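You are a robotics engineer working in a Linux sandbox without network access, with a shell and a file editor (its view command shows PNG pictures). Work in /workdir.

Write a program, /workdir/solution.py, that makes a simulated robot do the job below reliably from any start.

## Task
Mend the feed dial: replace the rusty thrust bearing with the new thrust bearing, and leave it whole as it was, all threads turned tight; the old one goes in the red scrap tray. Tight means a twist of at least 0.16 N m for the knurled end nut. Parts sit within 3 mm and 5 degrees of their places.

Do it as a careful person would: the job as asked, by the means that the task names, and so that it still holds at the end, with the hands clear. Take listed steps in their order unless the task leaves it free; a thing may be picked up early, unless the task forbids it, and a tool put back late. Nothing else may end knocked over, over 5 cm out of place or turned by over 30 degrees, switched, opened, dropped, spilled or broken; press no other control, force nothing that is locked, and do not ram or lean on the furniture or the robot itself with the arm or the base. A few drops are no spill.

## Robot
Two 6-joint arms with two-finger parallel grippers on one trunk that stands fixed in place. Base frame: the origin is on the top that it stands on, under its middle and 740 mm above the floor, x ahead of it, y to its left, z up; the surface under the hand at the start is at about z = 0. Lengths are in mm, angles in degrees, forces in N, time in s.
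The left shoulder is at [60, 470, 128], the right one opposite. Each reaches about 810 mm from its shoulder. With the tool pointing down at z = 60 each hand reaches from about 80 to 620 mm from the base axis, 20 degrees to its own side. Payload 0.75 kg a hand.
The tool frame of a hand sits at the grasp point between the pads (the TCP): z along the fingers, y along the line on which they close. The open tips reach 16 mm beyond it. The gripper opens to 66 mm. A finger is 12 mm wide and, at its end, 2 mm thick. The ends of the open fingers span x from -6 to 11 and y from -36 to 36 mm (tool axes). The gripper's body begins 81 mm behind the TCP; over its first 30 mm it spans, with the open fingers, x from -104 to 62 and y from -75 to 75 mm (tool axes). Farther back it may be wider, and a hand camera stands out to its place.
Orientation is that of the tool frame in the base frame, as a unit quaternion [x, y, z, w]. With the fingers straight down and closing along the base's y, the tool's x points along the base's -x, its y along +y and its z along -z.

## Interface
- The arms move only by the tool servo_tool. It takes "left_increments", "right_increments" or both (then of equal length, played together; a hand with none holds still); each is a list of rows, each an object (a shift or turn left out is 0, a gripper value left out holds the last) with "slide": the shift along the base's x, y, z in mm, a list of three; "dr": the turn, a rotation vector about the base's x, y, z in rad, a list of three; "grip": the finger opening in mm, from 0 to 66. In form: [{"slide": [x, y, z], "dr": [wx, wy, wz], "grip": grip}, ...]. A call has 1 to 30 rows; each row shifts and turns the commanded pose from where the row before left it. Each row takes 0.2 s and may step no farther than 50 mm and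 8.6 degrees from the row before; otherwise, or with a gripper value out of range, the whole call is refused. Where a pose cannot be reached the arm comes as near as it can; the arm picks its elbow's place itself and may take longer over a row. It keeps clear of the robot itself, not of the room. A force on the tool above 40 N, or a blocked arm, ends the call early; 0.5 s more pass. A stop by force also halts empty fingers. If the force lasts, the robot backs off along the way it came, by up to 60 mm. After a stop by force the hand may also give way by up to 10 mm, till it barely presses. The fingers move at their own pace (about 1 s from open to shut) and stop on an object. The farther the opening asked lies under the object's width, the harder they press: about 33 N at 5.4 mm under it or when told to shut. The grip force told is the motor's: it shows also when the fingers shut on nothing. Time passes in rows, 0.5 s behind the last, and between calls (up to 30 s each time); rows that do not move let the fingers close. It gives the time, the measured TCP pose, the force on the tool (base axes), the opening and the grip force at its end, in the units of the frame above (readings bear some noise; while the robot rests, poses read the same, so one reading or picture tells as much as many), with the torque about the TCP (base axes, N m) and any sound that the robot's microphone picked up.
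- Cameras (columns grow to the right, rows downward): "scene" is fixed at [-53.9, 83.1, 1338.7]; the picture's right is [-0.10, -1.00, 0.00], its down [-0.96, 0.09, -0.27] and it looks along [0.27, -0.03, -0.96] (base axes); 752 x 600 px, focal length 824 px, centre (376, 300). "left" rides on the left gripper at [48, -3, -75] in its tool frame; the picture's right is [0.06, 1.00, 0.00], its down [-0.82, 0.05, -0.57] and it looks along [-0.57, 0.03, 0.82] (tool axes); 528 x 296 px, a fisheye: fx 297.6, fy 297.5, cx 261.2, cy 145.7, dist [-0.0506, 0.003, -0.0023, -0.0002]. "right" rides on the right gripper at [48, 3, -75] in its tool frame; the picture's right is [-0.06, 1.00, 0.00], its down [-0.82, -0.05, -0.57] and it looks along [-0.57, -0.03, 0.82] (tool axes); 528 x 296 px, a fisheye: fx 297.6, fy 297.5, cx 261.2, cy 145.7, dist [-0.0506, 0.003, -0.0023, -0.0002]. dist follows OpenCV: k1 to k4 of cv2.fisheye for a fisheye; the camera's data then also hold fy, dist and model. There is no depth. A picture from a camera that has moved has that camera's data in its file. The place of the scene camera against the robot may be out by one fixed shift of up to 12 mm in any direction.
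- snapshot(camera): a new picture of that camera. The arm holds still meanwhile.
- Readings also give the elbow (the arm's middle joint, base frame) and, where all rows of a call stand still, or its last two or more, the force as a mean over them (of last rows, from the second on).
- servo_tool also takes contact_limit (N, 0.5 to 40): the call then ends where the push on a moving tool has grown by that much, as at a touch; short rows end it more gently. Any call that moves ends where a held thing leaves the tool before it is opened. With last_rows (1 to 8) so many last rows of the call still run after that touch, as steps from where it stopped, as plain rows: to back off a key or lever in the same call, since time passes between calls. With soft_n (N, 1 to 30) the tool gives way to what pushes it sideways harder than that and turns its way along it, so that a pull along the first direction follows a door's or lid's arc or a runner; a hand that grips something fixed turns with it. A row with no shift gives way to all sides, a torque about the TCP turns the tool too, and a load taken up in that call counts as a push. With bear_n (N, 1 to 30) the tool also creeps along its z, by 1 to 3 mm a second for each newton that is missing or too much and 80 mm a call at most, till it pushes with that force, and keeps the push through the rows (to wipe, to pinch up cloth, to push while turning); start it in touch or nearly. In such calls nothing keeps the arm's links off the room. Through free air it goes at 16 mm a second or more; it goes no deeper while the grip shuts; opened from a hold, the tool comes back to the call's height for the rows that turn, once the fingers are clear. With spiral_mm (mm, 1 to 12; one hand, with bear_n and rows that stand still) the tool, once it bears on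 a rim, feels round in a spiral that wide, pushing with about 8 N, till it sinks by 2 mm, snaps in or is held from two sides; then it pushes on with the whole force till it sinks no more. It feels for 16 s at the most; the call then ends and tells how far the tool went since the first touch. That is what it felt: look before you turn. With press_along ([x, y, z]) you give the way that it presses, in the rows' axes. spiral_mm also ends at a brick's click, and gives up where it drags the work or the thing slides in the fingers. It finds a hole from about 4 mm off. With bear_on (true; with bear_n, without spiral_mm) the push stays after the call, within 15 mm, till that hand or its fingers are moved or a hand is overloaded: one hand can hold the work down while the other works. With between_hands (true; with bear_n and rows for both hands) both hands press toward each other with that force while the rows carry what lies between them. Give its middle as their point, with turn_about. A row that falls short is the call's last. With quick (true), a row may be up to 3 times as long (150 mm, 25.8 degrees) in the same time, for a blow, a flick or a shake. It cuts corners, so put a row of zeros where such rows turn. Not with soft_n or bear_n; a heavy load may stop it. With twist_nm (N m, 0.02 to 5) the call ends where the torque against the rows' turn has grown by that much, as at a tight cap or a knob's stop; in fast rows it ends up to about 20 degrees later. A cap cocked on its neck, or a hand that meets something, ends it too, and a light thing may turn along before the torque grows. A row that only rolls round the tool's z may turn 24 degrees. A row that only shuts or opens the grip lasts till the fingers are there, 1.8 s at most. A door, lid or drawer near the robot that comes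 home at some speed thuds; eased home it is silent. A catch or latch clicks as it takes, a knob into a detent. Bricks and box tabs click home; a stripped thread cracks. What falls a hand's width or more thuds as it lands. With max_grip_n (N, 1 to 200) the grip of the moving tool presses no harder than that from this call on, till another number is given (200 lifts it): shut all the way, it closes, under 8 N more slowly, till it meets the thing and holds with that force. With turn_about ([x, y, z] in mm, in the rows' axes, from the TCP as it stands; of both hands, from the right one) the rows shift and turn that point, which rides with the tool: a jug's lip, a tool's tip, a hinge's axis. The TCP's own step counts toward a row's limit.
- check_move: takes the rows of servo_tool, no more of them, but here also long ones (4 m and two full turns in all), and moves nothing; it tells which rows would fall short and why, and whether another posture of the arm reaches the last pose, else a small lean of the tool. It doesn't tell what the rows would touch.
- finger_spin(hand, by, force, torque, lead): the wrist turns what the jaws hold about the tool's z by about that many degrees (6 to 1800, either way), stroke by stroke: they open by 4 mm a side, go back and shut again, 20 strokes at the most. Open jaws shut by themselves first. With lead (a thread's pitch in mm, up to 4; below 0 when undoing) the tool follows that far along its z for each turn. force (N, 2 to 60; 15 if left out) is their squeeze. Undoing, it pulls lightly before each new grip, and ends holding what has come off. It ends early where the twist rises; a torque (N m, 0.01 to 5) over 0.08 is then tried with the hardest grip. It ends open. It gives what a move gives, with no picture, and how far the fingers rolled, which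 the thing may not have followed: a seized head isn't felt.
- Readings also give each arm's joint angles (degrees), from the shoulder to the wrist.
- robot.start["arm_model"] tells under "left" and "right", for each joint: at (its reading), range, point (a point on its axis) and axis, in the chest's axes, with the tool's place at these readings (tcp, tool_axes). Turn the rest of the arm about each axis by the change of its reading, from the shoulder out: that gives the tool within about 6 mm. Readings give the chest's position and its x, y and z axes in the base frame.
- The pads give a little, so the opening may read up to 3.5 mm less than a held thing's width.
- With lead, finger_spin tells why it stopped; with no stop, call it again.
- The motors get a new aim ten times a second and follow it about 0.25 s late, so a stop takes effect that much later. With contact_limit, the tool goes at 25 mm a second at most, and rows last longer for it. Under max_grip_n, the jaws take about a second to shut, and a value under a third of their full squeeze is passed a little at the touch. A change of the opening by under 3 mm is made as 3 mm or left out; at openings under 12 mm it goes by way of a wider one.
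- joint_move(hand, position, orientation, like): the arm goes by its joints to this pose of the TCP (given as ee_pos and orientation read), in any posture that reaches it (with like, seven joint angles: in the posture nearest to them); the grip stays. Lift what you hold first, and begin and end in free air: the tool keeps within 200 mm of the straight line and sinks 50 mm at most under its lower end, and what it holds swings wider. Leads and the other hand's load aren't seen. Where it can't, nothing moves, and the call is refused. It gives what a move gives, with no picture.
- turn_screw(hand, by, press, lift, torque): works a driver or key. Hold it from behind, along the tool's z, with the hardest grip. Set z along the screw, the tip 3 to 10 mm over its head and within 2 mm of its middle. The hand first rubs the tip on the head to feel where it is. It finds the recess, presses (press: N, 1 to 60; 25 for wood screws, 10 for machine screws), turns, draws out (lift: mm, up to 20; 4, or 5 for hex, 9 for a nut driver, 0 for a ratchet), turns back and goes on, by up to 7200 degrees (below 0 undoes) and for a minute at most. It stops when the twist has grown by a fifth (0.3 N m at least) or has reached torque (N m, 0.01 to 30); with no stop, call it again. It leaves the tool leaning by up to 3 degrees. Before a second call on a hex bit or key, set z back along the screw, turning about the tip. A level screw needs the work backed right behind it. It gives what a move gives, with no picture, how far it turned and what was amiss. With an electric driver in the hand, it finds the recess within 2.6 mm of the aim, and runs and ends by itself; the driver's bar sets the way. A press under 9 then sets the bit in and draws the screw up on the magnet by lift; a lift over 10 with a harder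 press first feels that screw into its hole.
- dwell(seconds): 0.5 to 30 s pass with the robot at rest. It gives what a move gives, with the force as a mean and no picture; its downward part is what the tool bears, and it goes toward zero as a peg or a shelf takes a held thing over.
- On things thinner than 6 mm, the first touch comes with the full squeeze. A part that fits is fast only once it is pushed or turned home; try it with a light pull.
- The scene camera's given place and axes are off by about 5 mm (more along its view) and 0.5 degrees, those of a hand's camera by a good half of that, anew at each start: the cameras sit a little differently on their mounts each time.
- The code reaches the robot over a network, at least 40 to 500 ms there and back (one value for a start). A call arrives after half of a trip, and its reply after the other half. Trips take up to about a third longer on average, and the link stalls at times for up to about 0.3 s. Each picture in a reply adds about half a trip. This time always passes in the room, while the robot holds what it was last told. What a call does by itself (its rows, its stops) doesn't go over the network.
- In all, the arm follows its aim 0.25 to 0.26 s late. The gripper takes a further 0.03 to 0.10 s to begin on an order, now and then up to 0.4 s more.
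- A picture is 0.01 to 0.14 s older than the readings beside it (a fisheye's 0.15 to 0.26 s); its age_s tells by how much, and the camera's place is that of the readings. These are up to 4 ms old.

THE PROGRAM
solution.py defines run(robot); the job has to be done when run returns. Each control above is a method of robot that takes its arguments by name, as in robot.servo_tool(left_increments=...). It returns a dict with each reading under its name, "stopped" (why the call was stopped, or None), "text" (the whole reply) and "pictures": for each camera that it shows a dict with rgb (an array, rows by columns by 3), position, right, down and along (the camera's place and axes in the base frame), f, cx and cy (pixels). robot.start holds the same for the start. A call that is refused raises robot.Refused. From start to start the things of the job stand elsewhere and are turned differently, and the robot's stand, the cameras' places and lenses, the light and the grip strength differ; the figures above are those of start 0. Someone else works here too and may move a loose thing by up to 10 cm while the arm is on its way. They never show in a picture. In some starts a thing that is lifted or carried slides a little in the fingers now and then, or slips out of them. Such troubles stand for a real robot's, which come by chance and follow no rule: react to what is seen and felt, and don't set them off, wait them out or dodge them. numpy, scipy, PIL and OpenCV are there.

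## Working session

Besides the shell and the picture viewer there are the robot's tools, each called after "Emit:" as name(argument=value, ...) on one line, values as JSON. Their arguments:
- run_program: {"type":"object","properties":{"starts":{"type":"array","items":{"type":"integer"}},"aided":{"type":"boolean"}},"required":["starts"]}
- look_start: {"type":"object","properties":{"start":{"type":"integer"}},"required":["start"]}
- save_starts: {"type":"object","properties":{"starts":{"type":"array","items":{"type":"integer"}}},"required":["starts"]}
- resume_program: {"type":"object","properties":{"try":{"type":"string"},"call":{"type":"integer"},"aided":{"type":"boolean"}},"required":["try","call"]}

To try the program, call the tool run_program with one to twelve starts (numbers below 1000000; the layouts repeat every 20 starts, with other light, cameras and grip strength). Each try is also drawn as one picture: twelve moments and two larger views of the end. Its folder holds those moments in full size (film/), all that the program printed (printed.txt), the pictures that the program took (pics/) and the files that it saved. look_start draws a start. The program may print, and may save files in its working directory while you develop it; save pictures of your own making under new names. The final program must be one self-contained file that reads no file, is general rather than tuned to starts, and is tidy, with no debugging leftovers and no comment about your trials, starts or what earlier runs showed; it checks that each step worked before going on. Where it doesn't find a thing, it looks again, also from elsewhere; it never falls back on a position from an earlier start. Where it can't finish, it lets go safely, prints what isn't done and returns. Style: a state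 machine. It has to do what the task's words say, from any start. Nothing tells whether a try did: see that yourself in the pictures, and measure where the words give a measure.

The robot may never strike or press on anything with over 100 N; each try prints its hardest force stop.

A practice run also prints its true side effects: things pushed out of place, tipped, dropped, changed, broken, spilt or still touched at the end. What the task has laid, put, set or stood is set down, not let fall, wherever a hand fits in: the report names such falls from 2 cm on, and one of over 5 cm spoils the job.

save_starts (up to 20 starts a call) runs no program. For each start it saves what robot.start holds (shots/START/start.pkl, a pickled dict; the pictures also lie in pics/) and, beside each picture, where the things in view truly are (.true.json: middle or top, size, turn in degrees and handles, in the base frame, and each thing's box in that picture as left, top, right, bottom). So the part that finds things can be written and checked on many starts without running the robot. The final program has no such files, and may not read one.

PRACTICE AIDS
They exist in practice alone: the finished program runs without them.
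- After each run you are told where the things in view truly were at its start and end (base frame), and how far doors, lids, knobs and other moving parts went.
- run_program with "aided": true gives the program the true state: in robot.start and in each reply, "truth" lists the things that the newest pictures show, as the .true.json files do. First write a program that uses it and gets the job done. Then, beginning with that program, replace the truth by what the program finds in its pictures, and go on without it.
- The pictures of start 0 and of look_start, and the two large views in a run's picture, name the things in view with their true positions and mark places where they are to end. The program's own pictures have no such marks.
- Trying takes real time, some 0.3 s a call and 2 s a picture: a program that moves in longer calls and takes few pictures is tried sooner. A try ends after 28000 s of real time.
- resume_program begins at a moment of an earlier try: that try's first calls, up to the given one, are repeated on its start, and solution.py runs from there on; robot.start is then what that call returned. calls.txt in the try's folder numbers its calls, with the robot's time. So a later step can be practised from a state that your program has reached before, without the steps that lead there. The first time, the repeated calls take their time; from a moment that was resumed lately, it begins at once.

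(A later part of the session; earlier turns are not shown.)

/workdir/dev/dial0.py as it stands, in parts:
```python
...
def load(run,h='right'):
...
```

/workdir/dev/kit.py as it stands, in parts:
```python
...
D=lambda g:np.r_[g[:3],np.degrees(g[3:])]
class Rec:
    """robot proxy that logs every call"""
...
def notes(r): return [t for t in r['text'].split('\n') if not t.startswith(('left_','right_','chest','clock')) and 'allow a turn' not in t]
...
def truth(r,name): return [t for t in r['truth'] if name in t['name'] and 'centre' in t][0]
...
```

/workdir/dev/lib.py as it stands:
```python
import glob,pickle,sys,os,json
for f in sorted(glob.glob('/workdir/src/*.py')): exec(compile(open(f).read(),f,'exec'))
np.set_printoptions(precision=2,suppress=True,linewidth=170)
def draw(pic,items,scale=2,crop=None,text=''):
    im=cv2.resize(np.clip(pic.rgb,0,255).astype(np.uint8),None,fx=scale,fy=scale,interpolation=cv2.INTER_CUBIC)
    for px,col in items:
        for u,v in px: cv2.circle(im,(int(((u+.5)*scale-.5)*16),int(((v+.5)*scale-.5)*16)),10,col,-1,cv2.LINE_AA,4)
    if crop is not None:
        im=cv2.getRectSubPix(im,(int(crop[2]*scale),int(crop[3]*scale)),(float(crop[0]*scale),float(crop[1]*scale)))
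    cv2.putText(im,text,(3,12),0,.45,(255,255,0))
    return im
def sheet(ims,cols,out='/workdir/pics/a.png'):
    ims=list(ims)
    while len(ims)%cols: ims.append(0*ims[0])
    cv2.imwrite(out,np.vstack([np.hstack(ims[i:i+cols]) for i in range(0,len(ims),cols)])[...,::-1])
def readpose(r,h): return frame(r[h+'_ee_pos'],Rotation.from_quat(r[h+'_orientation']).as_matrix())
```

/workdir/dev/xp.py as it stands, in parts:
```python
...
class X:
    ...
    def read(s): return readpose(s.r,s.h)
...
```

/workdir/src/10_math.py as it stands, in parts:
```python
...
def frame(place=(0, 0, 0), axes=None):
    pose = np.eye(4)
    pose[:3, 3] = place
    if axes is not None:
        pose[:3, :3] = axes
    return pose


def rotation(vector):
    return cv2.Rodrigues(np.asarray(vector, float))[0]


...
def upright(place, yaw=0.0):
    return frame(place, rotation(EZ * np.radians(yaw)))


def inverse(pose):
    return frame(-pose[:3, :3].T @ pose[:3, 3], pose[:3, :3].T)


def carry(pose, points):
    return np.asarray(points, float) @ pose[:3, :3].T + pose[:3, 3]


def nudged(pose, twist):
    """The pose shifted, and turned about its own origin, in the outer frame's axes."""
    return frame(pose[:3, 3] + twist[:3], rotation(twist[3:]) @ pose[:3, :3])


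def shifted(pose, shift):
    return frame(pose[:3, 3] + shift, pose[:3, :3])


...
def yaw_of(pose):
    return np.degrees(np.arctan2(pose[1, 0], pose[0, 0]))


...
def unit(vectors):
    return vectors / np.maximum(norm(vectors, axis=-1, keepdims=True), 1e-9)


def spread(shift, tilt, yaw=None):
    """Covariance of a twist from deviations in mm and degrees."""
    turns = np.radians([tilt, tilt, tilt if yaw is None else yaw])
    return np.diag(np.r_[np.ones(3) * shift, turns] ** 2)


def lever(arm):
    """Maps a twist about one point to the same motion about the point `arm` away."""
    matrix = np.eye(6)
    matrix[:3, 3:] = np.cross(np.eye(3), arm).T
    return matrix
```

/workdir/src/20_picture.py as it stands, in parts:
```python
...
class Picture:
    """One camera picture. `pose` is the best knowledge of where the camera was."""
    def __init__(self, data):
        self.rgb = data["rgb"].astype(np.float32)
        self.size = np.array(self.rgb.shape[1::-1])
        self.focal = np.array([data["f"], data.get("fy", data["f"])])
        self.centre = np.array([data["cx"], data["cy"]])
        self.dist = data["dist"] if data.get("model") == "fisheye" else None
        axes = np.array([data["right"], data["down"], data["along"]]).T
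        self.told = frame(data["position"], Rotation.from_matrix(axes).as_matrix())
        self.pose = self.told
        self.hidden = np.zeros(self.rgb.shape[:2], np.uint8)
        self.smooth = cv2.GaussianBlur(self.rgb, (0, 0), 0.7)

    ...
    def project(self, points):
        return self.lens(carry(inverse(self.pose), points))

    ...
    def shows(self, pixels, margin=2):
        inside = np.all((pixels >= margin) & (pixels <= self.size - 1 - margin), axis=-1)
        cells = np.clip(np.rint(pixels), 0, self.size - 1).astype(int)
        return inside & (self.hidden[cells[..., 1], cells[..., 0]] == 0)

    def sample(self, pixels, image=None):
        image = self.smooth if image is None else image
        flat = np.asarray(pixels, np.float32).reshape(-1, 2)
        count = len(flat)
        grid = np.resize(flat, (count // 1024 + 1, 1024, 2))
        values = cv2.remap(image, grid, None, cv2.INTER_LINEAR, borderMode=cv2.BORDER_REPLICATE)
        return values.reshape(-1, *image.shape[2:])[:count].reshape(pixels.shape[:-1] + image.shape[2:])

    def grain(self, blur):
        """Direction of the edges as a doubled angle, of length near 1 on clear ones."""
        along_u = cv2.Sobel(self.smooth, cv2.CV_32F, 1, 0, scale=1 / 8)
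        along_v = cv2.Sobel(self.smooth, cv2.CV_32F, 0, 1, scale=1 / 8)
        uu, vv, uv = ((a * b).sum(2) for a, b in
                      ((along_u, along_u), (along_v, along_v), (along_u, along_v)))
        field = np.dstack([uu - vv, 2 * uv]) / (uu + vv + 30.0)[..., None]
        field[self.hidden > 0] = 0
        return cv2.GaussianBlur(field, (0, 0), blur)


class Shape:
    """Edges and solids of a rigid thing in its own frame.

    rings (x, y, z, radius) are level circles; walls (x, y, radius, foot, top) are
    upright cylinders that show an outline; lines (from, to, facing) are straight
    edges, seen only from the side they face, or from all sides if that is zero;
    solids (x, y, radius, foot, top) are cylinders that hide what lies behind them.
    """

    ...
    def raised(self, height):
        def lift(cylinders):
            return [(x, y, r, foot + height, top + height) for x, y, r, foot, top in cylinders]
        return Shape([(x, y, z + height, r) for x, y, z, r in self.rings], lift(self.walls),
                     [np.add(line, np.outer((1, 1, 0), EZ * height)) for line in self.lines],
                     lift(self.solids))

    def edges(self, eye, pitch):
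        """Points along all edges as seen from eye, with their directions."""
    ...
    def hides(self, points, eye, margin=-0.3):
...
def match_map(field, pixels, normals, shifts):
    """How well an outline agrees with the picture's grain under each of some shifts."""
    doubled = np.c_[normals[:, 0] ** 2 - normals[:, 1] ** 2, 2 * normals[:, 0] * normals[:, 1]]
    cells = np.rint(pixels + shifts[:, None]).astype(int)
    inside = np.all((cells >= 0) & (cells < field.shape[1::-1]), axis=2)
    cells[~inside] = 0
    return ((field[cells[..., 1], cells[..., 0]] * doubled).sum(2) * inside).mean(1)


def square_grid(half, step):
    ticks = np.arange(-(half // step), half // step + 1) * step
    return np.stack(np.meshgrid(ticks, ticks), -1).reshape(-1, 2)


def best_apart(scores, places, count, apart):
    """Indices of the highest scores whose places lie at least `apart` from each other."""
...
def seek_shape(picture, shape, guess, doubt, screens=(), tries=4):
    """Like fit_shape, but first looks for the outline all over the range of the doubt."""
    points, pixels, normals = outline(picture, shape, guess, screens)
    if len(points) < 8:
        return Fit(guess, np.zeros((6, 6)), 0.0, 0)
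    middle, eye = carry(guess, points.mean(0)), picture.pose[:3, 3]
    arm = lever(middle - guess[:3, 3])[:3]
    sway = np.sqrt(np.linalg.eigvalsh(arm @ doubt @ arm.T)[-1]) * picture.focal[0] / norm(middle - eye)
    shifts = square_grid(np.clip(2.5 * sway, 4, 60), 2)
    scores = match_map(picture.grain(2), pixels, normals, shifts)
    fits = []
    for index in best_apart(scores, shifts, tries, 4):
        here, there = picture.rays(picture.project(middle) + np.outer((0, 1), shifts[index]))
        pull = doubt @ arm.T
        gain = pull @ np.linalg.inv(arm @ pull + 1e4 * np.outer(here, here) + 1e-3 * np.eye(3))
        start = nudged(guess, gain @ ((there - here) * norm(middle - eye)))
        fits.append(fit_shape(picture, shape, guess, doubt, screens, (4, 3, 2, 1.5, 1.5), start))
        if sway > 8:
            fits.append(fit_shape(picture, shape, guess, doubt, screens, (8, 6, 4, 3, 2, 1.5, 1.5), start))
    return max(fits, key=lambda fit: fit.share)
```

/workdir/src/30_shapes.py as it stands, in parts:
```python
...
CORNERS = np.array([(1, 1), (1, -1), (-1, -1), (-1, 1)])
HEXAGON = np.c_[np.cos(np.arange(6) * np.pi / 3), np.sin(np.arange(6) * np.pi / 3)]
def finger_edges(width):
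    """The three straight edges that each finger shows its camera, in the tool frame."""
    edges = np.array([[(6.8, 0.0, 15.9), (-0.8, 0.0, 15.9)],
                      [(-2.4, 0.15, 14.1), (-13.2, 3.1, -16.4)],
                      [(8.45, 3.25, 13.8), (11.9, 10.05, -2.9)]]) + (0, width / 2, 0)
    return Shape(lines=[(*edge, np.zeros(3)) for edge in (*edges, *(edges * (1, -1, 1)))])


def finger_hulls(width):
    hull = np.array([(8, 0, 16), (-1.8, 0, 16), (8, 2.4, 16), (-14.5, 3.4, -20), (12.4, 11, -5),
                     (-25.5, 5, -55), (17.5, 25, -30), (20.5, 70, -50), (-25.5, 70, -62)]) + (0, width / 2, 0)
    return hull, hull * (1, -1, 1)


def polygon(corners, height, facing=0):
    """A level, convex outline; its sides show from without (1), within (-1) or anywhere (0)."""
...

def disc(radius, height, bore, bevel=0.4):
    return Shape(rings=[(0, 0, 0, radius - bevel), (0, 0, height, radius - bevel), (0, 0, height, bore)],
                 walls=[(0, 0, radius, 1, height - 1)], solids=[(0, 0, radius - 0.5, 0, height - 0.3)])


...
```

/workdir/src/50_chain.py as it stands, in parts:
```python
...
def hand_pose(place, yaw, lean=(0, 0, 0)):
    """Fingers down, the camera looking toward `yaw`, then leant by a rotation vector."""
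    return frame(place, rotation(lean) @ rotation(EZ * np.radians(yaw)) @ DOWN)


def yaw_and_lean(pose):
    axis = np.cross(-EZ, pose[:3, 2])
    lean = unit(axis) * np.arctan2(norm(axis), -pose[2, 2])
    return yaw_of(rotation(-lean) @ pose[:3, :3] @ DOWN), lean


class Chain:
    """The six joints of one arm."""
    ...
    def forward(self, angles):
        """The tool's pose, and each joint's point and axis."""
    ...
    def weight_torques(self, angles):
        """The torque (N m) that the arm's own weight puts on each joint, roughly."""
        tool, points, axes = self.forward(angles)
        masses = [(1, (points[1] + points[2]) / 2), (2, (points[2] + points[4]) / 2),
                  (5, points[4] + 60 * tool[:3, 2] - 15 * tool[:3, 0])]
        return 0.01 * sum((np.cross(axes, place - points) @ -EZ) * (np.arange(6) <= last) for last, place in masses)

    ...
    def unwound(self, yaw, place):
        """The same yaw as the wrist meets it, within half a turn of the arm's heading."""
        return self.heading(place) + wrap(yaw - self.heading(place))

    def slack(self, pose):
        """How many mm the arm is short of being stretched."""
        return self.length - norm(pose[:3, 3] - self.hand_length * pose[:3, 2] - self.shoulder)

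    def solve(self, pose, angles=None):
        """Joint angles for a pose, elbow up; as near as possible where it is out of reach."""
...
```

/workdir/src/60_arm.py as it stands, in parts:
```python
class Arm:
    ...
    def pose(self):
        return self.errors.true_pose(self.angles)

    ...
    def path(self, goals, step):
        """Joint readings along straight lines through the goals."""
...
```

View /workdir/pics/a.png

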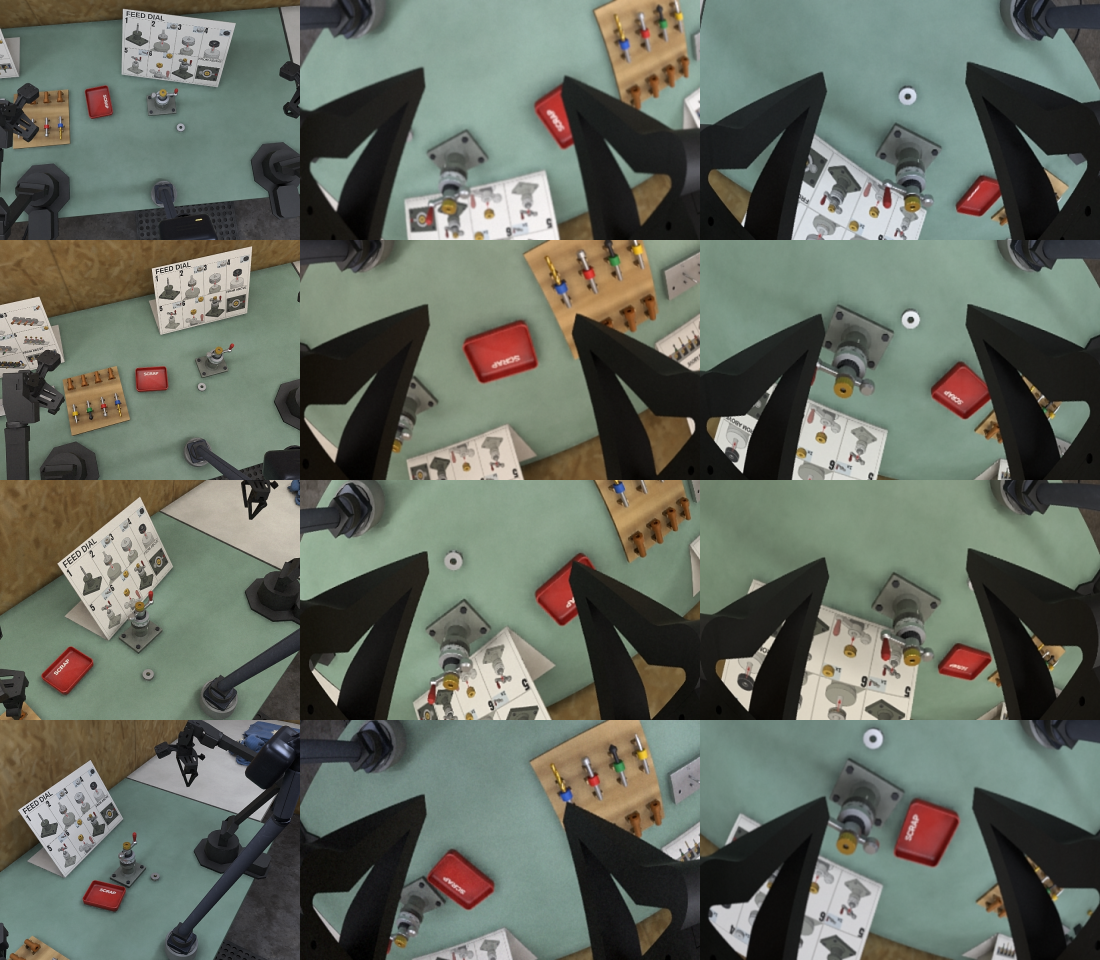

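```bash
cd /workdir && rm src/55_errors.py && python3 - <<'E'
p='/workdir/src/20_picture.py'; s=open(p).read()
old=s[s.index("    def grain(self, blur):"):s.index("class Shape:")]
new='''    def top_view(self, places, height):
        """The picture as it lies on a level plane, and where it shows that plane."""
        pixels = self.project(np.dstack([places, np.full(places.shape[:2], height)]))
        return self.sample(pixels), self.shows(pixels)


def grain(image, shown, blur):
    """Direction of the edges as a doubled angle, of length near 1 on clear ones."""
    along_u = cv2.Sobel(image, cv2.CV_32F, 1, 0, scale=1 / 8)
    along_v = cv2.Sobel(image, cv2.CV_32F, 0, 1, scale=1 / 8)
    uu, vv, uv = ((a * b).sum(2) for a, b in ((along_u, along_u), (along_v, along_v), (along_u, along_v)))
    field = np.dstack([uu - vv, 2 * uv]) / (uu + vv + 30.0)[..., None]
    return cv2.GaussianBlur(field * shown[..., None], (0, 0), blur)


def doubled(normals):
    return np.c_[normals[:, 0] ** 2 - normals[:, 1] ** 2, 2 * normals[:, 0] * normals[:, 1]]


'''
s=s.replace(old,new)
s=s.replace("""    doubled = np.c_[normals[:, 0] ** 2 - normals[:, 1] ** 2, 2 * normals[:, 0] * normals[:, 1]]
""","").replace("* doubled).sum(2)","* doubled(normals)).sum(2)")
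s=s.replace("picture.grain(2)","grain(picture.smooth, picture.hidden == 0, 2)")
s=s.replace('''    return np.stack(np.meshgrid(ticks, ticks), -1).reshape(-1, 2)
''','''    return np.stack(np.meshgrid(ticks, ticks), -1)
''').replace("shifts = square_grid(np.clip(2.5 * sway, 4, 60), 2)","shifts = square_grid(np.clip(2.5 * sway, 4, 60), 2).reshape(-1, 2)")
s+='''

def likely_poses(picture, shape, middle, half, yaws=(0,), floor=0.0, count=5):
    """Upright poses within a square at which a shape's level edges agree best with the picture."""
    cell = 1.5
    places = middle[:2] + square_grid(half, cell)
    points, tangents = shape.edges(EZ * 1e4, cell)
    level = (abs(tangents[:, 2]) < 0.1) & ~shape.hides(points, EZ * 1e4)
    points, normals = points[level], np.cross(tangents[level], EZ)
    span = int(norm(points[:, :2], axis=1).max() / cell) + 1
    scores = np.zeros((len(yaws), *places.shape[:2]), np.float32)
    heights = np.rint(points[:, 2] / 2) * 2
    for height in np.unique(heights):
        field = cv2.split(grain(*picture.top_view(places, floor + height), 0.8))
        for score, yaw in zip(scores, yaws):
            turn = upright((0, 0, 0), yaw)
            cells = np.rint(carry(turn, points[heights == height]) / cell).astype(int) + span
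            for layer, weights in zip(field, doubled(carry(turn, normals[heights == height])).T):
                kernel = np.zeros((2 * span + 1, 2 * span + 1), np.float32)
                np.add.at(kernel, (cells[:, 1], cells[:, 0]), weights)
                score += cv2.filter2D(layer, -1, kernel, borderType=cv2.BORDER_CONSTANT)
    places, best_yaws = places.reshape(-1, 2), scores.argmax(0).ravel()
    return [upright((*places[index], floor), yaws[best_yaws[index]])
            for index in best_apart(scores.max(0).ravel(), places, count, 12)]
'''
open(p,'w').write(s)
p='/workdir/src/30_shapes.py'; s=open(p).read()
s=s[:s.index("def disc(")]+'''def disc(radius, height):
    return Shape(rings=[(0, 0, 0, radius), (0, 0, height, radius), (0, 0, height, 6.25)],
                 walls=[(0, 0, radius, 1, height - 1)], solids=[(0, 0, radius - 0.4, 0, height - 0.3)])


def bolt(place):
    return polygon(place + 7.5 * HEXAGON, 18.2, -1) + polygon(place + 6.7 * HEXAGON, 12, 1)


BASE = Shape(
    lines=(polygon(CORNERS * (44.2, 60), 12.3, -1) + polygon(CORNERS * (43.9, 58.3), 10.8, 1)
           + polygon(CORNERS * (44.6, 58.9), 0, 1) + [line for at in CORNERS * (32, 47) for line in bolt(at)]),
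    walls=[(0, 0, 22.6, 22, 54), (0, 0, 29.7, 63, 69), (0, 0, 5.5, 72, 131), (0, 0, 3.8, 136, 146)],
    rings=[(0, 0, 70, 29.8), (0, 0, 148, 3.1)],
    solids=[(0, 0, 21.5, 12, 62), (0, 0, 29.3, 62, 70), (0, 0, 5.2, 70, 133), (0, 0, 3.4, 133, 147.7)])
BEARING = disc(16.95, 12)
DRUM = disc(27.75, 22)
RING = disc(18.6, 12)
CRANK = Shape(
    rings=[(0, 0, 18.9, 14.5), (0, 0, 18.9, 6.25), (0, 0, 0, 14.9), (0, 35, 18.4, 8), (0, -50, 54, 4)],
    walls=[(0, 0, 14.8, 1, 18), (0, 35, 11.9, 7, 14), (0, -50, 7.1, 38, 48), (0, -50, 9, 5, 12)],
    solids=[(0, 0, 14.3, 0, 18.6), (0, 35, 11.7, 4, 15), (0, 35, 8.5, 15, 18.2), (0, -50, 8.7, 3, 15),
            (0, -50, 5.5, 15, 32), (0, -50, 6.8, 32, 52)] + [(0, y, 5.5, 4, 15) for y in range(-42, 25, 6)])
NUT = Shape(rings=[(0, 0, 18, 13.4), (0, 0, 18, 4.45), (0, 0, 5, 13.6)], walls=[(0, 0, 13.7, 6, 17)],
            solids=[(0, 0, 9, 0, 5), (0, 0, 13.2, 5, 17.7)])
'''
open(p,'w').write(s)
E
cat > src/55_belief.py <<'E'


Sight = namedtuple("Sight", "pose share count picture slopes doubt weight information")


class Belief:
    """One Kalman filter for where the hands, the scene camera and the dial truly are.

    An arm's state: six joint offsets, the give of each joint under weight, a shift of
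    its foot, and a small twist of the fingers against the wrist.
    """

    SPANS = {"left": slice(0, 21), "right": slice(21, 42), "scene": slice(42, 48), "dial": slice(48, 51)}

    def __init__(self):
        arm = np.r_[np.radians([1, 1.2, 1.5, 3, 3, 3, 0, 0.15, 0.2, 0.5, 0.5, 0]), 5, 5, 4,
                    0.5, 0.4, 0.5, np.radians([0.25, 0.25, 0.25])]
        drift = np.r_[np.radians([0.02, 0.02, 0.02, 0.05, 0.05, 0.05]), np.zeros(6), 0.2, 0.2, 0.2, np.zeros(6)]
        self.state = np.zeros(51)
        self.doubt = np.diag(np.r_[arm, arm, 8, 8, 10, np.radians([0.5, 0.5, 0.5]), 20, 20, np.radians(10)] ** 2)
        self.drift = np.diag(np.r_[drift, drift, np.zeros(9)] ** 2)

    def __getitem__(self, name):
        return self.state[self.SPANS[name]]

    def placed(self, name, slopes):
        """Slopes against one span of the state, as slopes against all of it."""
        full = np.zeros((6, len(self.state)))
        full[:, self.SPANS[name]] = slopes
        return full

    @property
    def dial(self):
        x, y, yaw = self["dial"]
        return upright((x, y, 0), np.degrees(yaw))

    def sight(self, picture, shape, guess, own, screens=(), on_dial=False):
        """Fit a shape near a guess; `own` is the doubt of the thing's pose itself."""
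        carried = lever(guess[:3, 3] - picture.pose[:3, 3])
        slopes = -carried @ picture.slopes + on_dial * self.placed("dial", np.eye(6)[:, [0, 1, 5]])
        doubt = slopes @ self.doubt @ slopes.T + own + carried @ spread(0.3, 0.12) @ carried.T
        fit = seek_shape(picture, shape, guess, doubt, screens)
        weight = np.linalg.solve(doubt, gap(fit.pose, guess))
        return Sight(nudged(guess, own @ weight), fit.share, fit.count, picture, slopes, doubt, weight, fit.information)

    def learn(self, sight):
        """Take in what a sight tells, and correct its picture's pose."""
        cross = self.doubt @ sight.slopes.T
        change = cross @ sight.weight
        noise = np.linalg.inv(0.5 * sight.information + 1e-6 * np.eye(6))
        self.state = self.state + change
        self.doubt = self.doubt - cross @ np.linalg.solve(sight.doubt + noise, cross.T) + self.drift
        sight.picture.pose = nudged(sight.picture.pose, sight.picture.slopes @ change)

    def scene_picture(self, data):
        picture = Picture(data)
        picture.pose, picture.slopes = nudged(picture.told, self["scene"]), self.placed("scene", np.eye(6))
        return picture
E
cat > dev/f1.py <<'E'
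import sys; sys.path.insert(0,'/workdir/dev')
from kit import *
import time
whole=BASE+BEARING.raised(70)+DRUM.raised(82)+RING.raised(104)+CRANK.raised(116)+NUT.raised(135)
own=lambda s,y:np.diag(np.r_[s,s,.01,1e-4,1e-4,np.radians(y)]**2)
for s in (0,1,3,5,8,9,10,13,15,17):
    o=pickle.load(open(f'runs/011_start{s}/log.pkl','rb')); r=o['views'][0][2]; B=Belief(); p=B.scene_picture(r['pictures']['scene'])
    d=np.array(truth(r,'end nut')['centre'])*[1,1,0]; t=time.time()
    C=likely_poses(p,whole,np.array([320,0]),330,range(0,360,10)); t1=time.time()-t; S=[]
    for c in C:
        S.append([B.sight(p,whole,c@upright((0,0,0),y),own(4,6)) for y in (0,180)])
    print(s,'%.1f %.1f'%(t1,time.time()-t),[(round(float(norm(c[:3,3]-d))),round(yaw_of(c)),[round(x.share,2) for x in ss]) for c,ss in zip(C,S)])
    b=np.array(truth(r,'new thr')['centre'])*[1,1,0]; t=time.time()
    C=likely_poses(p,BEARING,np.array([320,0]),330); S=[B.sight(p,BEARING,c,own(3,1)) for c in C]
    print('     %.1f'%(time.time()-t),[(round(float(norm(c[:3,3]-b))),round(x.share,2)) for c,x in zip(C,S)])
E
python3 dev/f1.py
```

```text
0 4.3 7.6 [(24, 0, [0.85, 0.8]), (295, 100, [0.34, 0.34]), (132, 120, [0.18, 0.17]), (28, -170, [0.79, 0.84]), (283, 100, [0.35, 0.35])]
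     0.5 [(25, 0.93), (268, 0.74), (187, 0.62), (310, 0.65), (341, 0.58)]
1 4.1 7.1 [(3, 0, [0.83, 0.78]), (210, 0, [0.15, 0.15]), (12, 170, [0.79, 0.83]), (252, -10, [0.43, 0.41]), (277, 180, [0.42, 0.43])]
     0.5 [(2, 0.85), (450, 0.78), (237, 0.76), (381, 0.49), (439, 0.62)]
3 4.1 7.7 [(11, 0, [0.86, 0.79]), (198, 160, [0.41, 0.45]), (186, 160, [0.43, 0.45]), (22, 170, [0.79, 0.86]), (208, 160, [0.46, 0.45])]
     0.5 [(132, 0.73), (257, 0.69), (12, 0.85), (227, 0.46), (267, 0.59)]
5 4.1 7.1 [(10, 0, [0.88, 0.82]), (17, -170, [0.83, 0.89]), (261, 170, [0.45, 0.46]), (434, 90, [0.47, 0.47]), (158, 70, [0.2, 0.19])]
     0.5 [(9, 0.95), (191, 0.72), (367, 0.51), (59, 0.56), (114, 0.48)]
8 4.1 8.0 [(9, 0, [0.84, 0.8]), (18, 180, [0.8, 0.85]), (218, 170, [0.37, 0.4]), (20, 20, [0.56, 0.56]), (4, -10, [0.84, 0.79])]
     0.5 [(6, 0.9), (241, 0.52), (28, 0.93), (309, 0.52), (283, 0.61)]
9 4.2 7.4 [(6, 0, [0.88, 0.83]), (223, 150, [0.35, 0.33]), (17, 180, [0.83, 0.88]), (219, 150, [0.35, 0.34]), (226, -30, [0.34, 0.35])]
     0.4 [(8, 0.93), (164, 0.78), (309, 0.85), (343, 0.67), (289, 0.48)]
10 4.1 7.7 [(11, 180, [0.82, 0.86]), (244, 10, [0.37, 0.38]), (15, -170, [0.81, 0.86]), (17, 170, [0.81, 0.86]), (236, 10, [0.37, 0.38])]
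     0.5 [(11, 0.92), (275, 0.84), (104, 0.51), (288, 0.85), (347, 0.6)]
13 4.1 7.4 [(5, 180, [0.83, 0.87]), (14, 0, [0.87, 0.83]), (15, -170, [0.83, 0.87]), (149, 100, [0.37, 0.36]), (272, -120, [0.43, 0.42])]
     0.5 [(215, 0.85), (7, 0.83), (204, 0.85), (111, 0.54), (227, 0.86)]
15 3.9 7.5 [(6, 0, [0.81, 0.76]), (181, 160, [0.39, 0.38]), (18, 20, [0.56, 0.57]), (101, 170, [0.19, 0.18]), (167, 160, [0.38, 0.37])]
     0.5 [(8, 0.92), (122, 0.75), (406, 0.64), (370, 0.6), (306, 0.39)]
17 4.2 7.3 [(6, 0, [0.83, 0.78]), (14, -170, [0.78, 0.82]), (257, 160, [0.4, 0.4]), (12, -170, [0.77, 0.83]), (266, 160, [0.42, 0.4])]
     0.3 [(7, 0.9), (141, 0.72), (247, 0.74), (186, 0.48), (221, 0.51)]
```

```bash
cd /workdir && cat > dev/f2.py <<'E'
import sys; sys.path.insert(0,'/workdir/dev')
from kit import *
def tint(rgb):
    l=np.log(rgb+12); return np.stack([l[...,0]-l[...,1],l[...,2]-l[...,1]],-1)
ims=[]
for s in (0,3,10,13,17):
    o=pickle.load(open(f'runs/011_start{s}/log.pkl','rb'))
    for tag,cam,r,_ in o['views']:
        if tag=='park' or cam=='left' and s!=0 and False: continue
        p=Picture(r['pictures'][cam]); G=np.array([320,0])+square_grid(330,3); im,sh=p.top_view(G,0)
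        t=tint(im); core=sh&(G[...,0]>100)&(G[...,0]<430)&(abs(G[...,1])<300)&(im.mean(2)>50); ref=np.median(t[core],0); d=norm(t-ref,axis=2)
        b=np.array(truth(o['views'][0][2],'new thr')['centre'])
        print(s,cam,'ref',ref,'lum',np.median(im[core],0),'pct',np.percentile(d[core],[25,50,65]))
        if cam!='left':
            v=np.clip(im,0,255).astype(np.uint8)*sh[...,None]; m=v.copy(); m[(d<.09)&sh]=(0,255,0); m[(d<.06)&sh]=(0,160,0); m[(t[...,0]-ref[0]>.85)&(abs(t[...,1])<.3)&sh]=(255,0,255); ims+=[v,m]
sheet(ims,4)
E
python3 dev/f2.py
```

```text
0 scene ref [-0.17 -0.06] lum [108.36 131.04 122.8 ] pct [0.   0.01 0.01]
0 left ref [-0.15 -0.07] lum [142.53 167.18 155.73] pct [0.   0.01 0.01]
0 right ref [-0.19 -0.04] lum [123.91 151.15 145.  ] pct [0.   0.01 0.01]
3 scene ref [-0.2  -0.08] lum [ 94.19 115.42 105.49] pct [0.01 0.01 0.01]
3 left ref [-0.12 -0.1 ] lum [120.54 136.6  121.47] pct [0.01 0.01 0.02]
3 right ref [-0.16 -0.1 ] lum [114.08 133.09 118.93] pct [0.01 0.01 0.01]
10 scene ref [-0.14 -0.14] lum [119.19 138.57 118.61] pct [0.01 0.01 0.02]
10 left ref [-0.14 -0.14] lum [136.38 157.99 136.01] pct [0.01 0.01 0.01]
10 right ref [-0.13 -0.15] lum [126.26 145.08 122.46] pct [0.01 0.01 0.01]
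13 scene ref [-0.19 -0.04] lum [107.01 129.55 123.04] pct [0.01 0.01 0.01]
13 left ref [-0.15 -0.05] lum [117.78 137.52 129.76] pct [0.01 0.01 0.02]
13 right ref [-0.17 -0.05] lum [119.98 141.97 133.31] pct [0.01 0.01 0.02]
17 scene ref [-0.15 -0.09] lum [109.32 128.65 115.85] pct [0.01 0.01 0.01]
17 left ref [-0.17 -0.09] lum [114.35 136.76 123.99] pct [0.01 0.01 0.01]
17 right ref [-0.15 -0.1 ] lum [108.35 123.88 110.9 ] pct [0.   0.01 0.01]
```

View /workdir/pics/a.png

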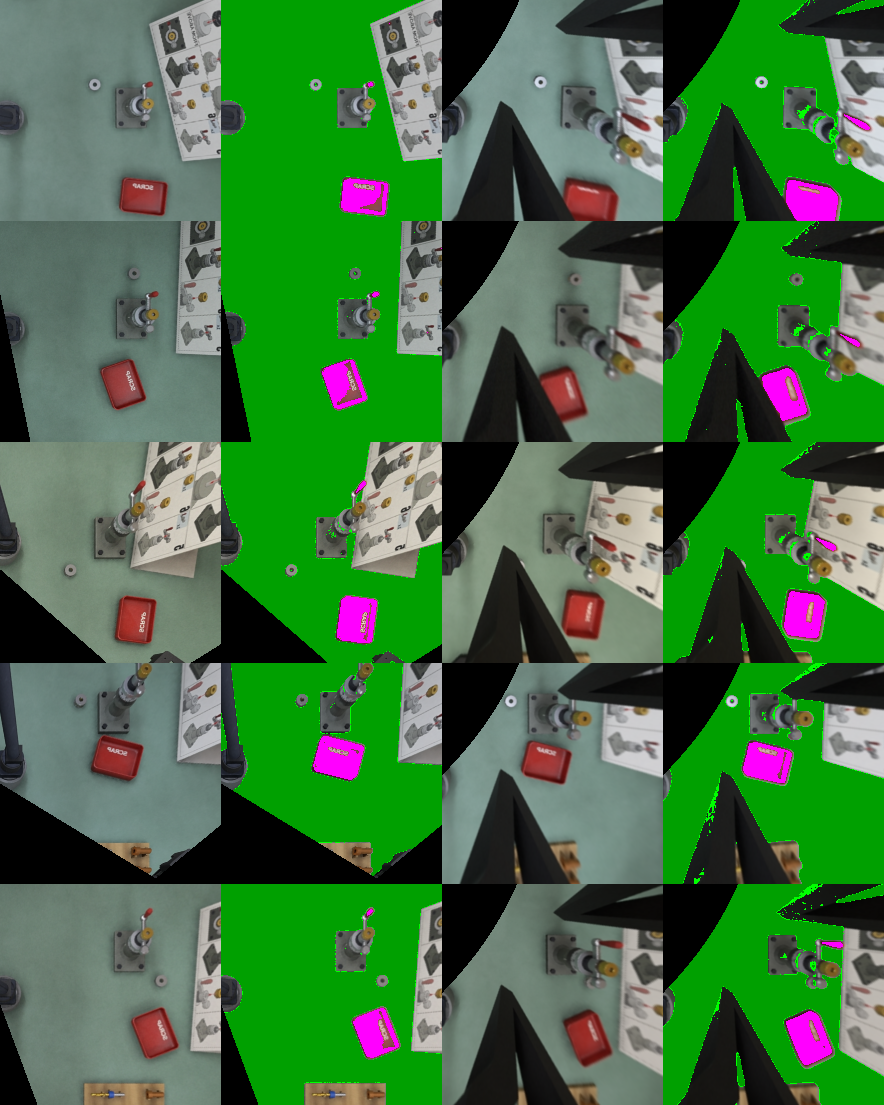

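```bash
cd /workdir && cat > src/00_head.py <<'E'
"""Replaces the thrust bearing of the feed dial.

The dial is taken apart from the top (nut, crank, lock ring, drum, bearing), the rusty
bearing goes into the scrap tray, and the stack is built up again on the new one. The
hands' true poses come from fitting known shapes to the pictures of their cameras.
"""
from collections import Counter, namedtuple
from enum import Enum, auto

import cv2
import numpy as np
from numpy.linalg import norm
from scipy.spatial.transform import Rotation

E
cat > src/60_arm.py <<'E'


class Slipped(Exception):
    """What a hand carried has left its fingers."""


class Arm:
    """One arm with its hand and camera. All poses given to it and by it are true poses."""

    CRUISE = 205.0
    FRICTION = np.radians([0.06, 0.65, 0.25, 0.1, 0.15, 0.08])

    def __init__(self, robot, side, belief):
        self.robot, self.side, self.belief = robot, side, belief
        start = robot.start
        chest = frame(start["chest position"], Rotation.from_matrix(np.transpose(start["chest axes"])).as_matrix())
        self.chain = Chain(start["arm_model"][side], chest)
        self.sense = np.zeros(6)
        self.aim = None
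        self.load = None
        self.calibrated = False
        self.take(start)
        picture = Picture(start["pictures"][side])
        self.told_mount = self.mount = inverse(self.read) @ picture.told
        self.find_mount(picture)

    # -- where the hand is --------------------------------------------------
    def take(self, reply):
        side = self.side
        self.read = frame(reply[f"{side}_ee_pos"], Rotation.from_quat(reply[f"{side}_orientation"]).as_matrix())
        self.angles = self.chain.solve(self.read, np.radians(reply[f"{side}_joint angles"])[JOINTS])
        self.width = reply[f"{side}_width"]
        self.push = reply[f"{side}_force"][2]
        self.twist = -reply[f"{side}_wrist_torque"][2]

    def bend(self, angles):
        errors = self.belief[self.side]
        return errors[:6] + errors[6:12] * self.chain.weight_torques(angles)

    @property
    def pose(self):
        errors = self.belief[self.side]
        wrist = self.chain.forward(self.angles + self.bend(self.angles))[0]
        return shifted(wrist, errors[12:15]) @ nudged(np.eye(4), errors[15:])

    @property
    def yaw(self):
        return yaw_and_lean(self.pose)[0]

    def wrist_for(self, pose):
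        errors = self.belief[self.side]
        return shifted(pose @ inverse(nudged(np.eye(4), errors[15:])), -errors[12:15])

    def reaches(self, pose, spare=6.0):
        return self.chain.reaches(self.wrist_for(pose), spare)

    def drawn_in(self, pose):
        """The pose, drawn toward the shoulder as far as it takes to reach it."""
        inward = unit((self.chain.shoulder - pose[:3, 3]) * (1, 1, 0))
        for _ in range(200):
            if self.chain.slack(self.wrist_for(pose)) >= 10:
                break
            pose = shifted(pose, 2 * inward)
        return pose

    # -- the camera ---------------------------------------------------------
    def find_mount(self, picture):
        """Find how the camera sits on the hand from where it sees the open fingers."""
        picture.pose = self.told_mount
        fit = seek_shape(picture, finger_edges(self.width), frame((1.5, 0, 0)), spread(2.2, 0.25))
        self.mount_share = fit.share
        self.mount = inverse(fit.pose) @ self.told_mount

    def snapshot(self):
        return Picture(self.robot.snapshot(camera=self.side)["pictures"][self.side])

    def look(self):
        picture = self.snapshot()
        self.angles = self.chain.solve(picture.told @ inverse(self.told_mount), self.angles)
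        tool, jacobian = self.pose, self.chain.jacobian(self.angles + self.bend(self.angles))
        slopes = np.hstack([jacobian, jacobian * self.chain.weight_torques(self.angles),
                            np.eye(6)[:, :3], np.kron(np.eye(2), tool[:3, :3])])
        picture.pose = tool @ self.mount
        picture.slopes = self.belief.placed(self.side, lever(picture.pose[:3, 3] - tool[:3, 3]) @ slopes)
        for hull in finger_hulls(self.width):
            picture.hide(carry(tool, hull))
        return picture

    # -- moving -------------------------------------------------------------
    def play(self, rows, **settings):
        """Run rows; False if the robot ended them early."""
        for first in range(0, len(rows), 30):
            batch = rows[first:first + 30]
            reply = self.robot.servo_tool(**{f"{self.side}_increments": batch}, **settings)
            self.take(reply)
            early = bool(reply["stopped"]) or "out of reach" in reply["text"]
            if early:
                self.sense, self.aim = np.zeros(6), None
            elif self.aim is not None:
                for row in batch:
                    self.aim = rotation(row.get("dr", np.zeros(3))) @ self.aim
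            if self.load and not self.load.fills(self.width):
                raise Slipped
            if early:
                return False
        return True

    def path(self, goals, step):
        """Joint readings along straight lines through the goals."""
        path, pose = [self.angles], self.pose
        for goal in goals:
            ends = []
            for end in (pose, goal):
                yaw, lean = yaw_and_lean(end)
                ends.append(np.r_[end[:3, 3], self.chain.unwound(yaw, end[:3, 3]), lean])
            way = ends[1] - ends[0]
            count = int(np.ceil(max(1, norm(way[:3]) / step, (abs(way[3]) + np.degrees(norm(way[4:]))) / 7.5)))
            for at in np.linspace(*ends, count + 1)[1:]:
                angles = self.chain.solve(self.wrist_for(hand_pose(at[:3], at[3], at[4:])), path[-1])
                path.append(angles - self.bend(angles - self.bend(angles)))
            pose = goal
        return np.array(path)

    def rows(self, path):
        """Rows along a path; where a joint turns back, they first take up its friction."""
        rows, lead, pose = [], np.zeros(6), self.chain.forward(path[0])[0]
        for before, after in zip(path, path[1:]):
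            sense = np.where(abs(after - before) > np.radians(0.06), np.sign(after - before), self.sense)
            lead, self.sense = lead + (sense - self.sense) * self.FRICTION, sense
            twist = gap(self.chain.forward(after + lead)[0], pose)
            count = int(np.ceil(max(1, norm(twist[:3]) / 48, np.degrees(norm(twist[3:])) / 8.4)))
            rows += [{"slide": (twist[:3] / count).tolist(), "dr": (twist[3:] / count).tolist()}] * count
            pose = nudged(pose, twist)
        return rows

    def move(self, *goals, step=30, **settings):
        return self.play(self.rows(self.path(goals, step)), **settings)

    def over(self, pose, height=CRUISE):
        return self.drawn_in(shifted(pose, EZ * max(0, height - pose[2, 3])))

    def travel(self, goal):
        """Go to a pose by way of a height that clears the dial."""
        return self.move(self.over(self.pose), self.over(goal)) and self.move(goal, step=20)

    def settle(self, goal, within=0.6, tries=6):
        """Correct what the soft joints fall short by."""
        for _ in range(tries):
            miss = gap(goal, self.pose)
            if max(norm(miss[:2]), abs(miss[2]) / 2, 0.7 * np.degrees(norm(miss[3:]))) < within:
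                return True
            self.move(nudged(self.pose, 0.4 * miss), nudged(self.pose, 0.8 * miss))
        return False

    def creep(self, goal, stride, play=0.0):
        """Go straight up or down in short calls; False where something bars the way.

        Sideways errors within `play` are left alone, so as not to fight a guide.
        """
        way = np.sign(goal[2, 3] - self.pose[2, 3])
        for _ in range(40):
            miss = gap(goal, self.pose)
            if way * miss[2] < 1.0:
                return True
            miss[:2] *= max(0.0, 1 - play / max(norm(miss[:2]), 1e-6))
            miss[2] = np.clip(miss[2], -stride, stride)
            miss[3:] *= 0.5
            if not self.move(nudged(self.pose, miss), step=4) or not -19 < self.push < 13:
                break
        return False

    def relax(self, push=0.0):
        """Ease off till the hand presses down with about this force."""
        self.play([{"slide": [0, 0, float(np.clip(0.22 * (self.push - push), -12, 12))]}])
        self.sense[1:3] = 0

    def grip(self, width):
        self.play([{"grip": float(np.clip(width, 0, 66))}])

    def roll(self, degrees, step, sink=0.0, **settings):
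        """Turn the last joint alone, clockwise as seen from above."""
        if self.aim is None:
            self.take(self.robot.joint_move(hand=self.side, position=self.read[:3, 3].tolist(),
                                            orientation=Rotation.from_matrix(self.read[:3, :3]).as_quat().tolist()))
            self.aim = self.read[:3, 2]
        count = int(np.ceil(abs(degrees) / step))
        self.sense[5] = 0
        row = {"dr": (self.aim * np.radians(degrees / count)).tolist(), "slide": (self.aim * sink / count).tolist()}
        return self.play([row] * count, **settings)
E
python3 - <<'E'
p='/workdir/src/20_picture.py'; s=open(p).read()
s=s.replace('''    def top_view(self''','''    def hide(self, corners):
        """Blank out a convex body, with a small margin."""
        points = corners[:, None, None] + np.linspace(0, 1, 6)[:, None] * (corners[:, None] - corners[:, None, None])
        hull = cv2.convexHull(np.rint(self.project(points.reshape(-1, 3))).astype(np.int32))
        cv2.fillConvexPoly(self.hidden, hull, 1)
        cv2.polylines(self.hidden, [hull], True, 1, 4)

    def top_view(self''')
s=s.replace('''        self.pose = self.told
''','''        self.pose = self.told
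        self.slopes = None
''')
open(p,'w').write(s)
E
cat > solution.py <<'E'
import sys; sys.path.insert(0,'/workdir/dev')
from kit import *
def run(robot):
    robot=Rec(robot); B=Belief(); a=Arm(robot,'right',B); a.aim=-EZ
    def test(tag):
        for d in (150,-150):
            q=a.angles; a.roll(d,24); print(tag,d,np.degrees(a.angles-q))
    def st(tag,p0): print(tag,D(gap(a.pose,p0)),a.push,robot.log[-1][2]['stopped'],notes(robot.log[-1][2]))
    a.move(hand_pose((230,-250,200),120)); test('tracked')
    for k in range(2):
        p0=a.pose; want=a.read.copy(); t=robot.log[-1][2]['clock']; a.take(robot.joint_move(hand='right',position=want[:3,3].tolist(),orientation=Rotation.from_matrix(want[:3,:3]).as_quat().tolist())); st('joint_move',p0); print(robot.log[-1][2]['clock']-t,np.degrees(np.cross(a.aim,want[:3,2])))
        a.aim=want[:3,2]; test('after joint_move'); a.move(hand_pose((230,-250,180),120))
    a.grip(0); a.move(hand_pose((230,-250,45),120)); aim=a.aim
    g=hand_pose((230,-250,0),120); a.move(g,step=4,contact_limit=8); st('contact',g); stop=a.read[:3,2]; a.play([{}]*3); st('rest',g)
    a.play([dict(slide=[0,0,20])]*3); st('up 60',g); print('differ',np.degrees(np.cross(aim,stop)))
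    a.aim=aim; test('old aim'); a.aim=stop; test('aim at stop')
E
```

```text
(no output)
```

Emit:
run_program(starts=[1], aided=true)

```text
start 1: the program ran to its end; ended at 35 s after 20 calls; force stops 0; side effects: none; picture: runs/012_start1/film.png
truly, at the start (base frame, mm): new thrust bearing middle [191.0, -11.0, 6.0], turned 87.0 degrees; graduated drum middle [370.0, -30.0, 93.0], turned -90.0 degrees; black lock ring middle [370.0, -30.0, 110.0], turned -90.0 degrees; ball crank middle [370.0, -36.0, 143.0], turned -90.0 degrees; knurled end nut middle [370.0, -30.0, 144.0], turned -90.0 degrees; red scrap tray top [359.0, 223.0, 4.0], turned 84.0 degrees; red scrap tray middle [359.0, 223.0, 13.0], turned -96.0 degrees; blue twist drill middle [300.0, 391.0, 30.0], turned -90.0 degrees; bronze reducing sleeve middle [438.0, 391.0, 30.0], turned -90.0 degrees; feed dial leaflet middle [588.0, -138.0, 133.0], turned -93.0 degrees; red bar stop middle [309.0, 447.0, 30.0], turned -90.0 degrees; bronze reducing sleeve middle [438.0, 447.0, 30.0], turned -90.0 degrees; tooling board middle [355.0, 475.0, 15.0], turned -90.0 degrees; green countersink middle [309.0, 503.0, 30.0], turned -90.0 degrees; bronze reducing sleeve middle [438.0, 503.0, 30.0], turned -90.0 degrees
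truly, at the end (base frame, mm): new thrust bearing middle [191.0, -11.0, 6.0], turned 87.0 degrees; graduated drum middle [370.0, -30.0, 93.0], turned -90.0 degrees; black lock ring middle [370.0, -30.0, 110.0], turned -90.0 degrees; ball crank middle [370.0, -36.0, 143.0], turned -90.0 degrees; knurled end nut middle [370.0, -30.0, 144.0], turned -90.0 degrees; rusty thrust bearing middle [370.0, -30.0, 76.0], turned -90.0 degrees; red scrap tray top [359.0, 223.0, 4.0], turned 84.0 degrees; red scrap tray middle [359.0, 223.0, 13.0], turned -96.0 degrees; blue twist drill middle [300.0, 391.0, 30.0], turned -90.0 degrees; feed dial leaflet middle [588.0, -138.0, 133.0], turned -93.0 degrees; bronze reducing sleeve middle [438.0, 391.0, 30.0], turned -90.0 degrees; red bar stop middle [309.0, 447.0, 30.0], turned -90.0 degrees; bronze reducing sleeve middle [438.0, 447.0, 30.0], turned -90.0 degrees; tooling board middle [355.0, 475.0, 15.0], turned -90.0 degrees; green countersink middle [309.0, 503.0, 30.0], turned -90.0 degrees; bronze reducing sleeve middle [438.0, 503.0, 30.0], turned -90.0 degrees
tracked 150 [ -0.07  -0.38   0.33  -0.13  -0.18 149.74]
tracked -150 [  -0.17   -0.08    0.08    0.19   -0.1  -149.42]
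joint_move [ 0.    0.   -0.7  -0.1   0.06  0.16] 4.3 None []
0.8000000000000007 [-0.59  0.77  0.01]
after joint_move 150 [  0.04   0.08   0.06  -0.     0.05 149.53]
after joint_move -150 [  -0.07    0.09    0.07   -0.04   -0.02 -149.05]
joint_move [ 0.2  -0.2  -0.9  -0.1   0.06  0.  ] 2.0 None []
0.7000000000000011 [-0.13  0.38 -0.  ]
after joint_move 150 [ -0.     0.05   0.23   0.12  -0.01 149.66]
after joint_move -150 [   0.06    0.16   -0.01   -0.07    0.16 -148.94]
contact [-0.9  -0.4  16.1  -0.1   0.06 -0.  ] 3.6 stopped in row 9 (right hand): the force on the tool changed by as much as was asked; the commanded pose now lies on the row's line, as far along as the tool got ["stopped in row 9 (right hand): the force on the tool changed by as much as was asked; the commanded pose now lies on the row's line, as far along as the tool got"]
rest [-0.9  -0.4  16.2  -0.1   0.06 -0.1 ] 0.6 None []
up 60 [-4.3  -4.1  71.4  -0.98  0.83 -0.1 ] -6.5 None []
differ [-0.18  0.13 -0.  ]
old aim 150 [ -0.04  -0.26  -0.35   0.1    0.34 149.24]
old aim -150 [   0.22    0.03   -0.03   -0.33    0.02 -148.63]
aim at stop 150 [ -0.1    0.18  -0.37  -0.     0.55 148.81]
aim at stop -150 [   0.19   -0.09    0.05    0.02   -0.43 -148.63]
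```

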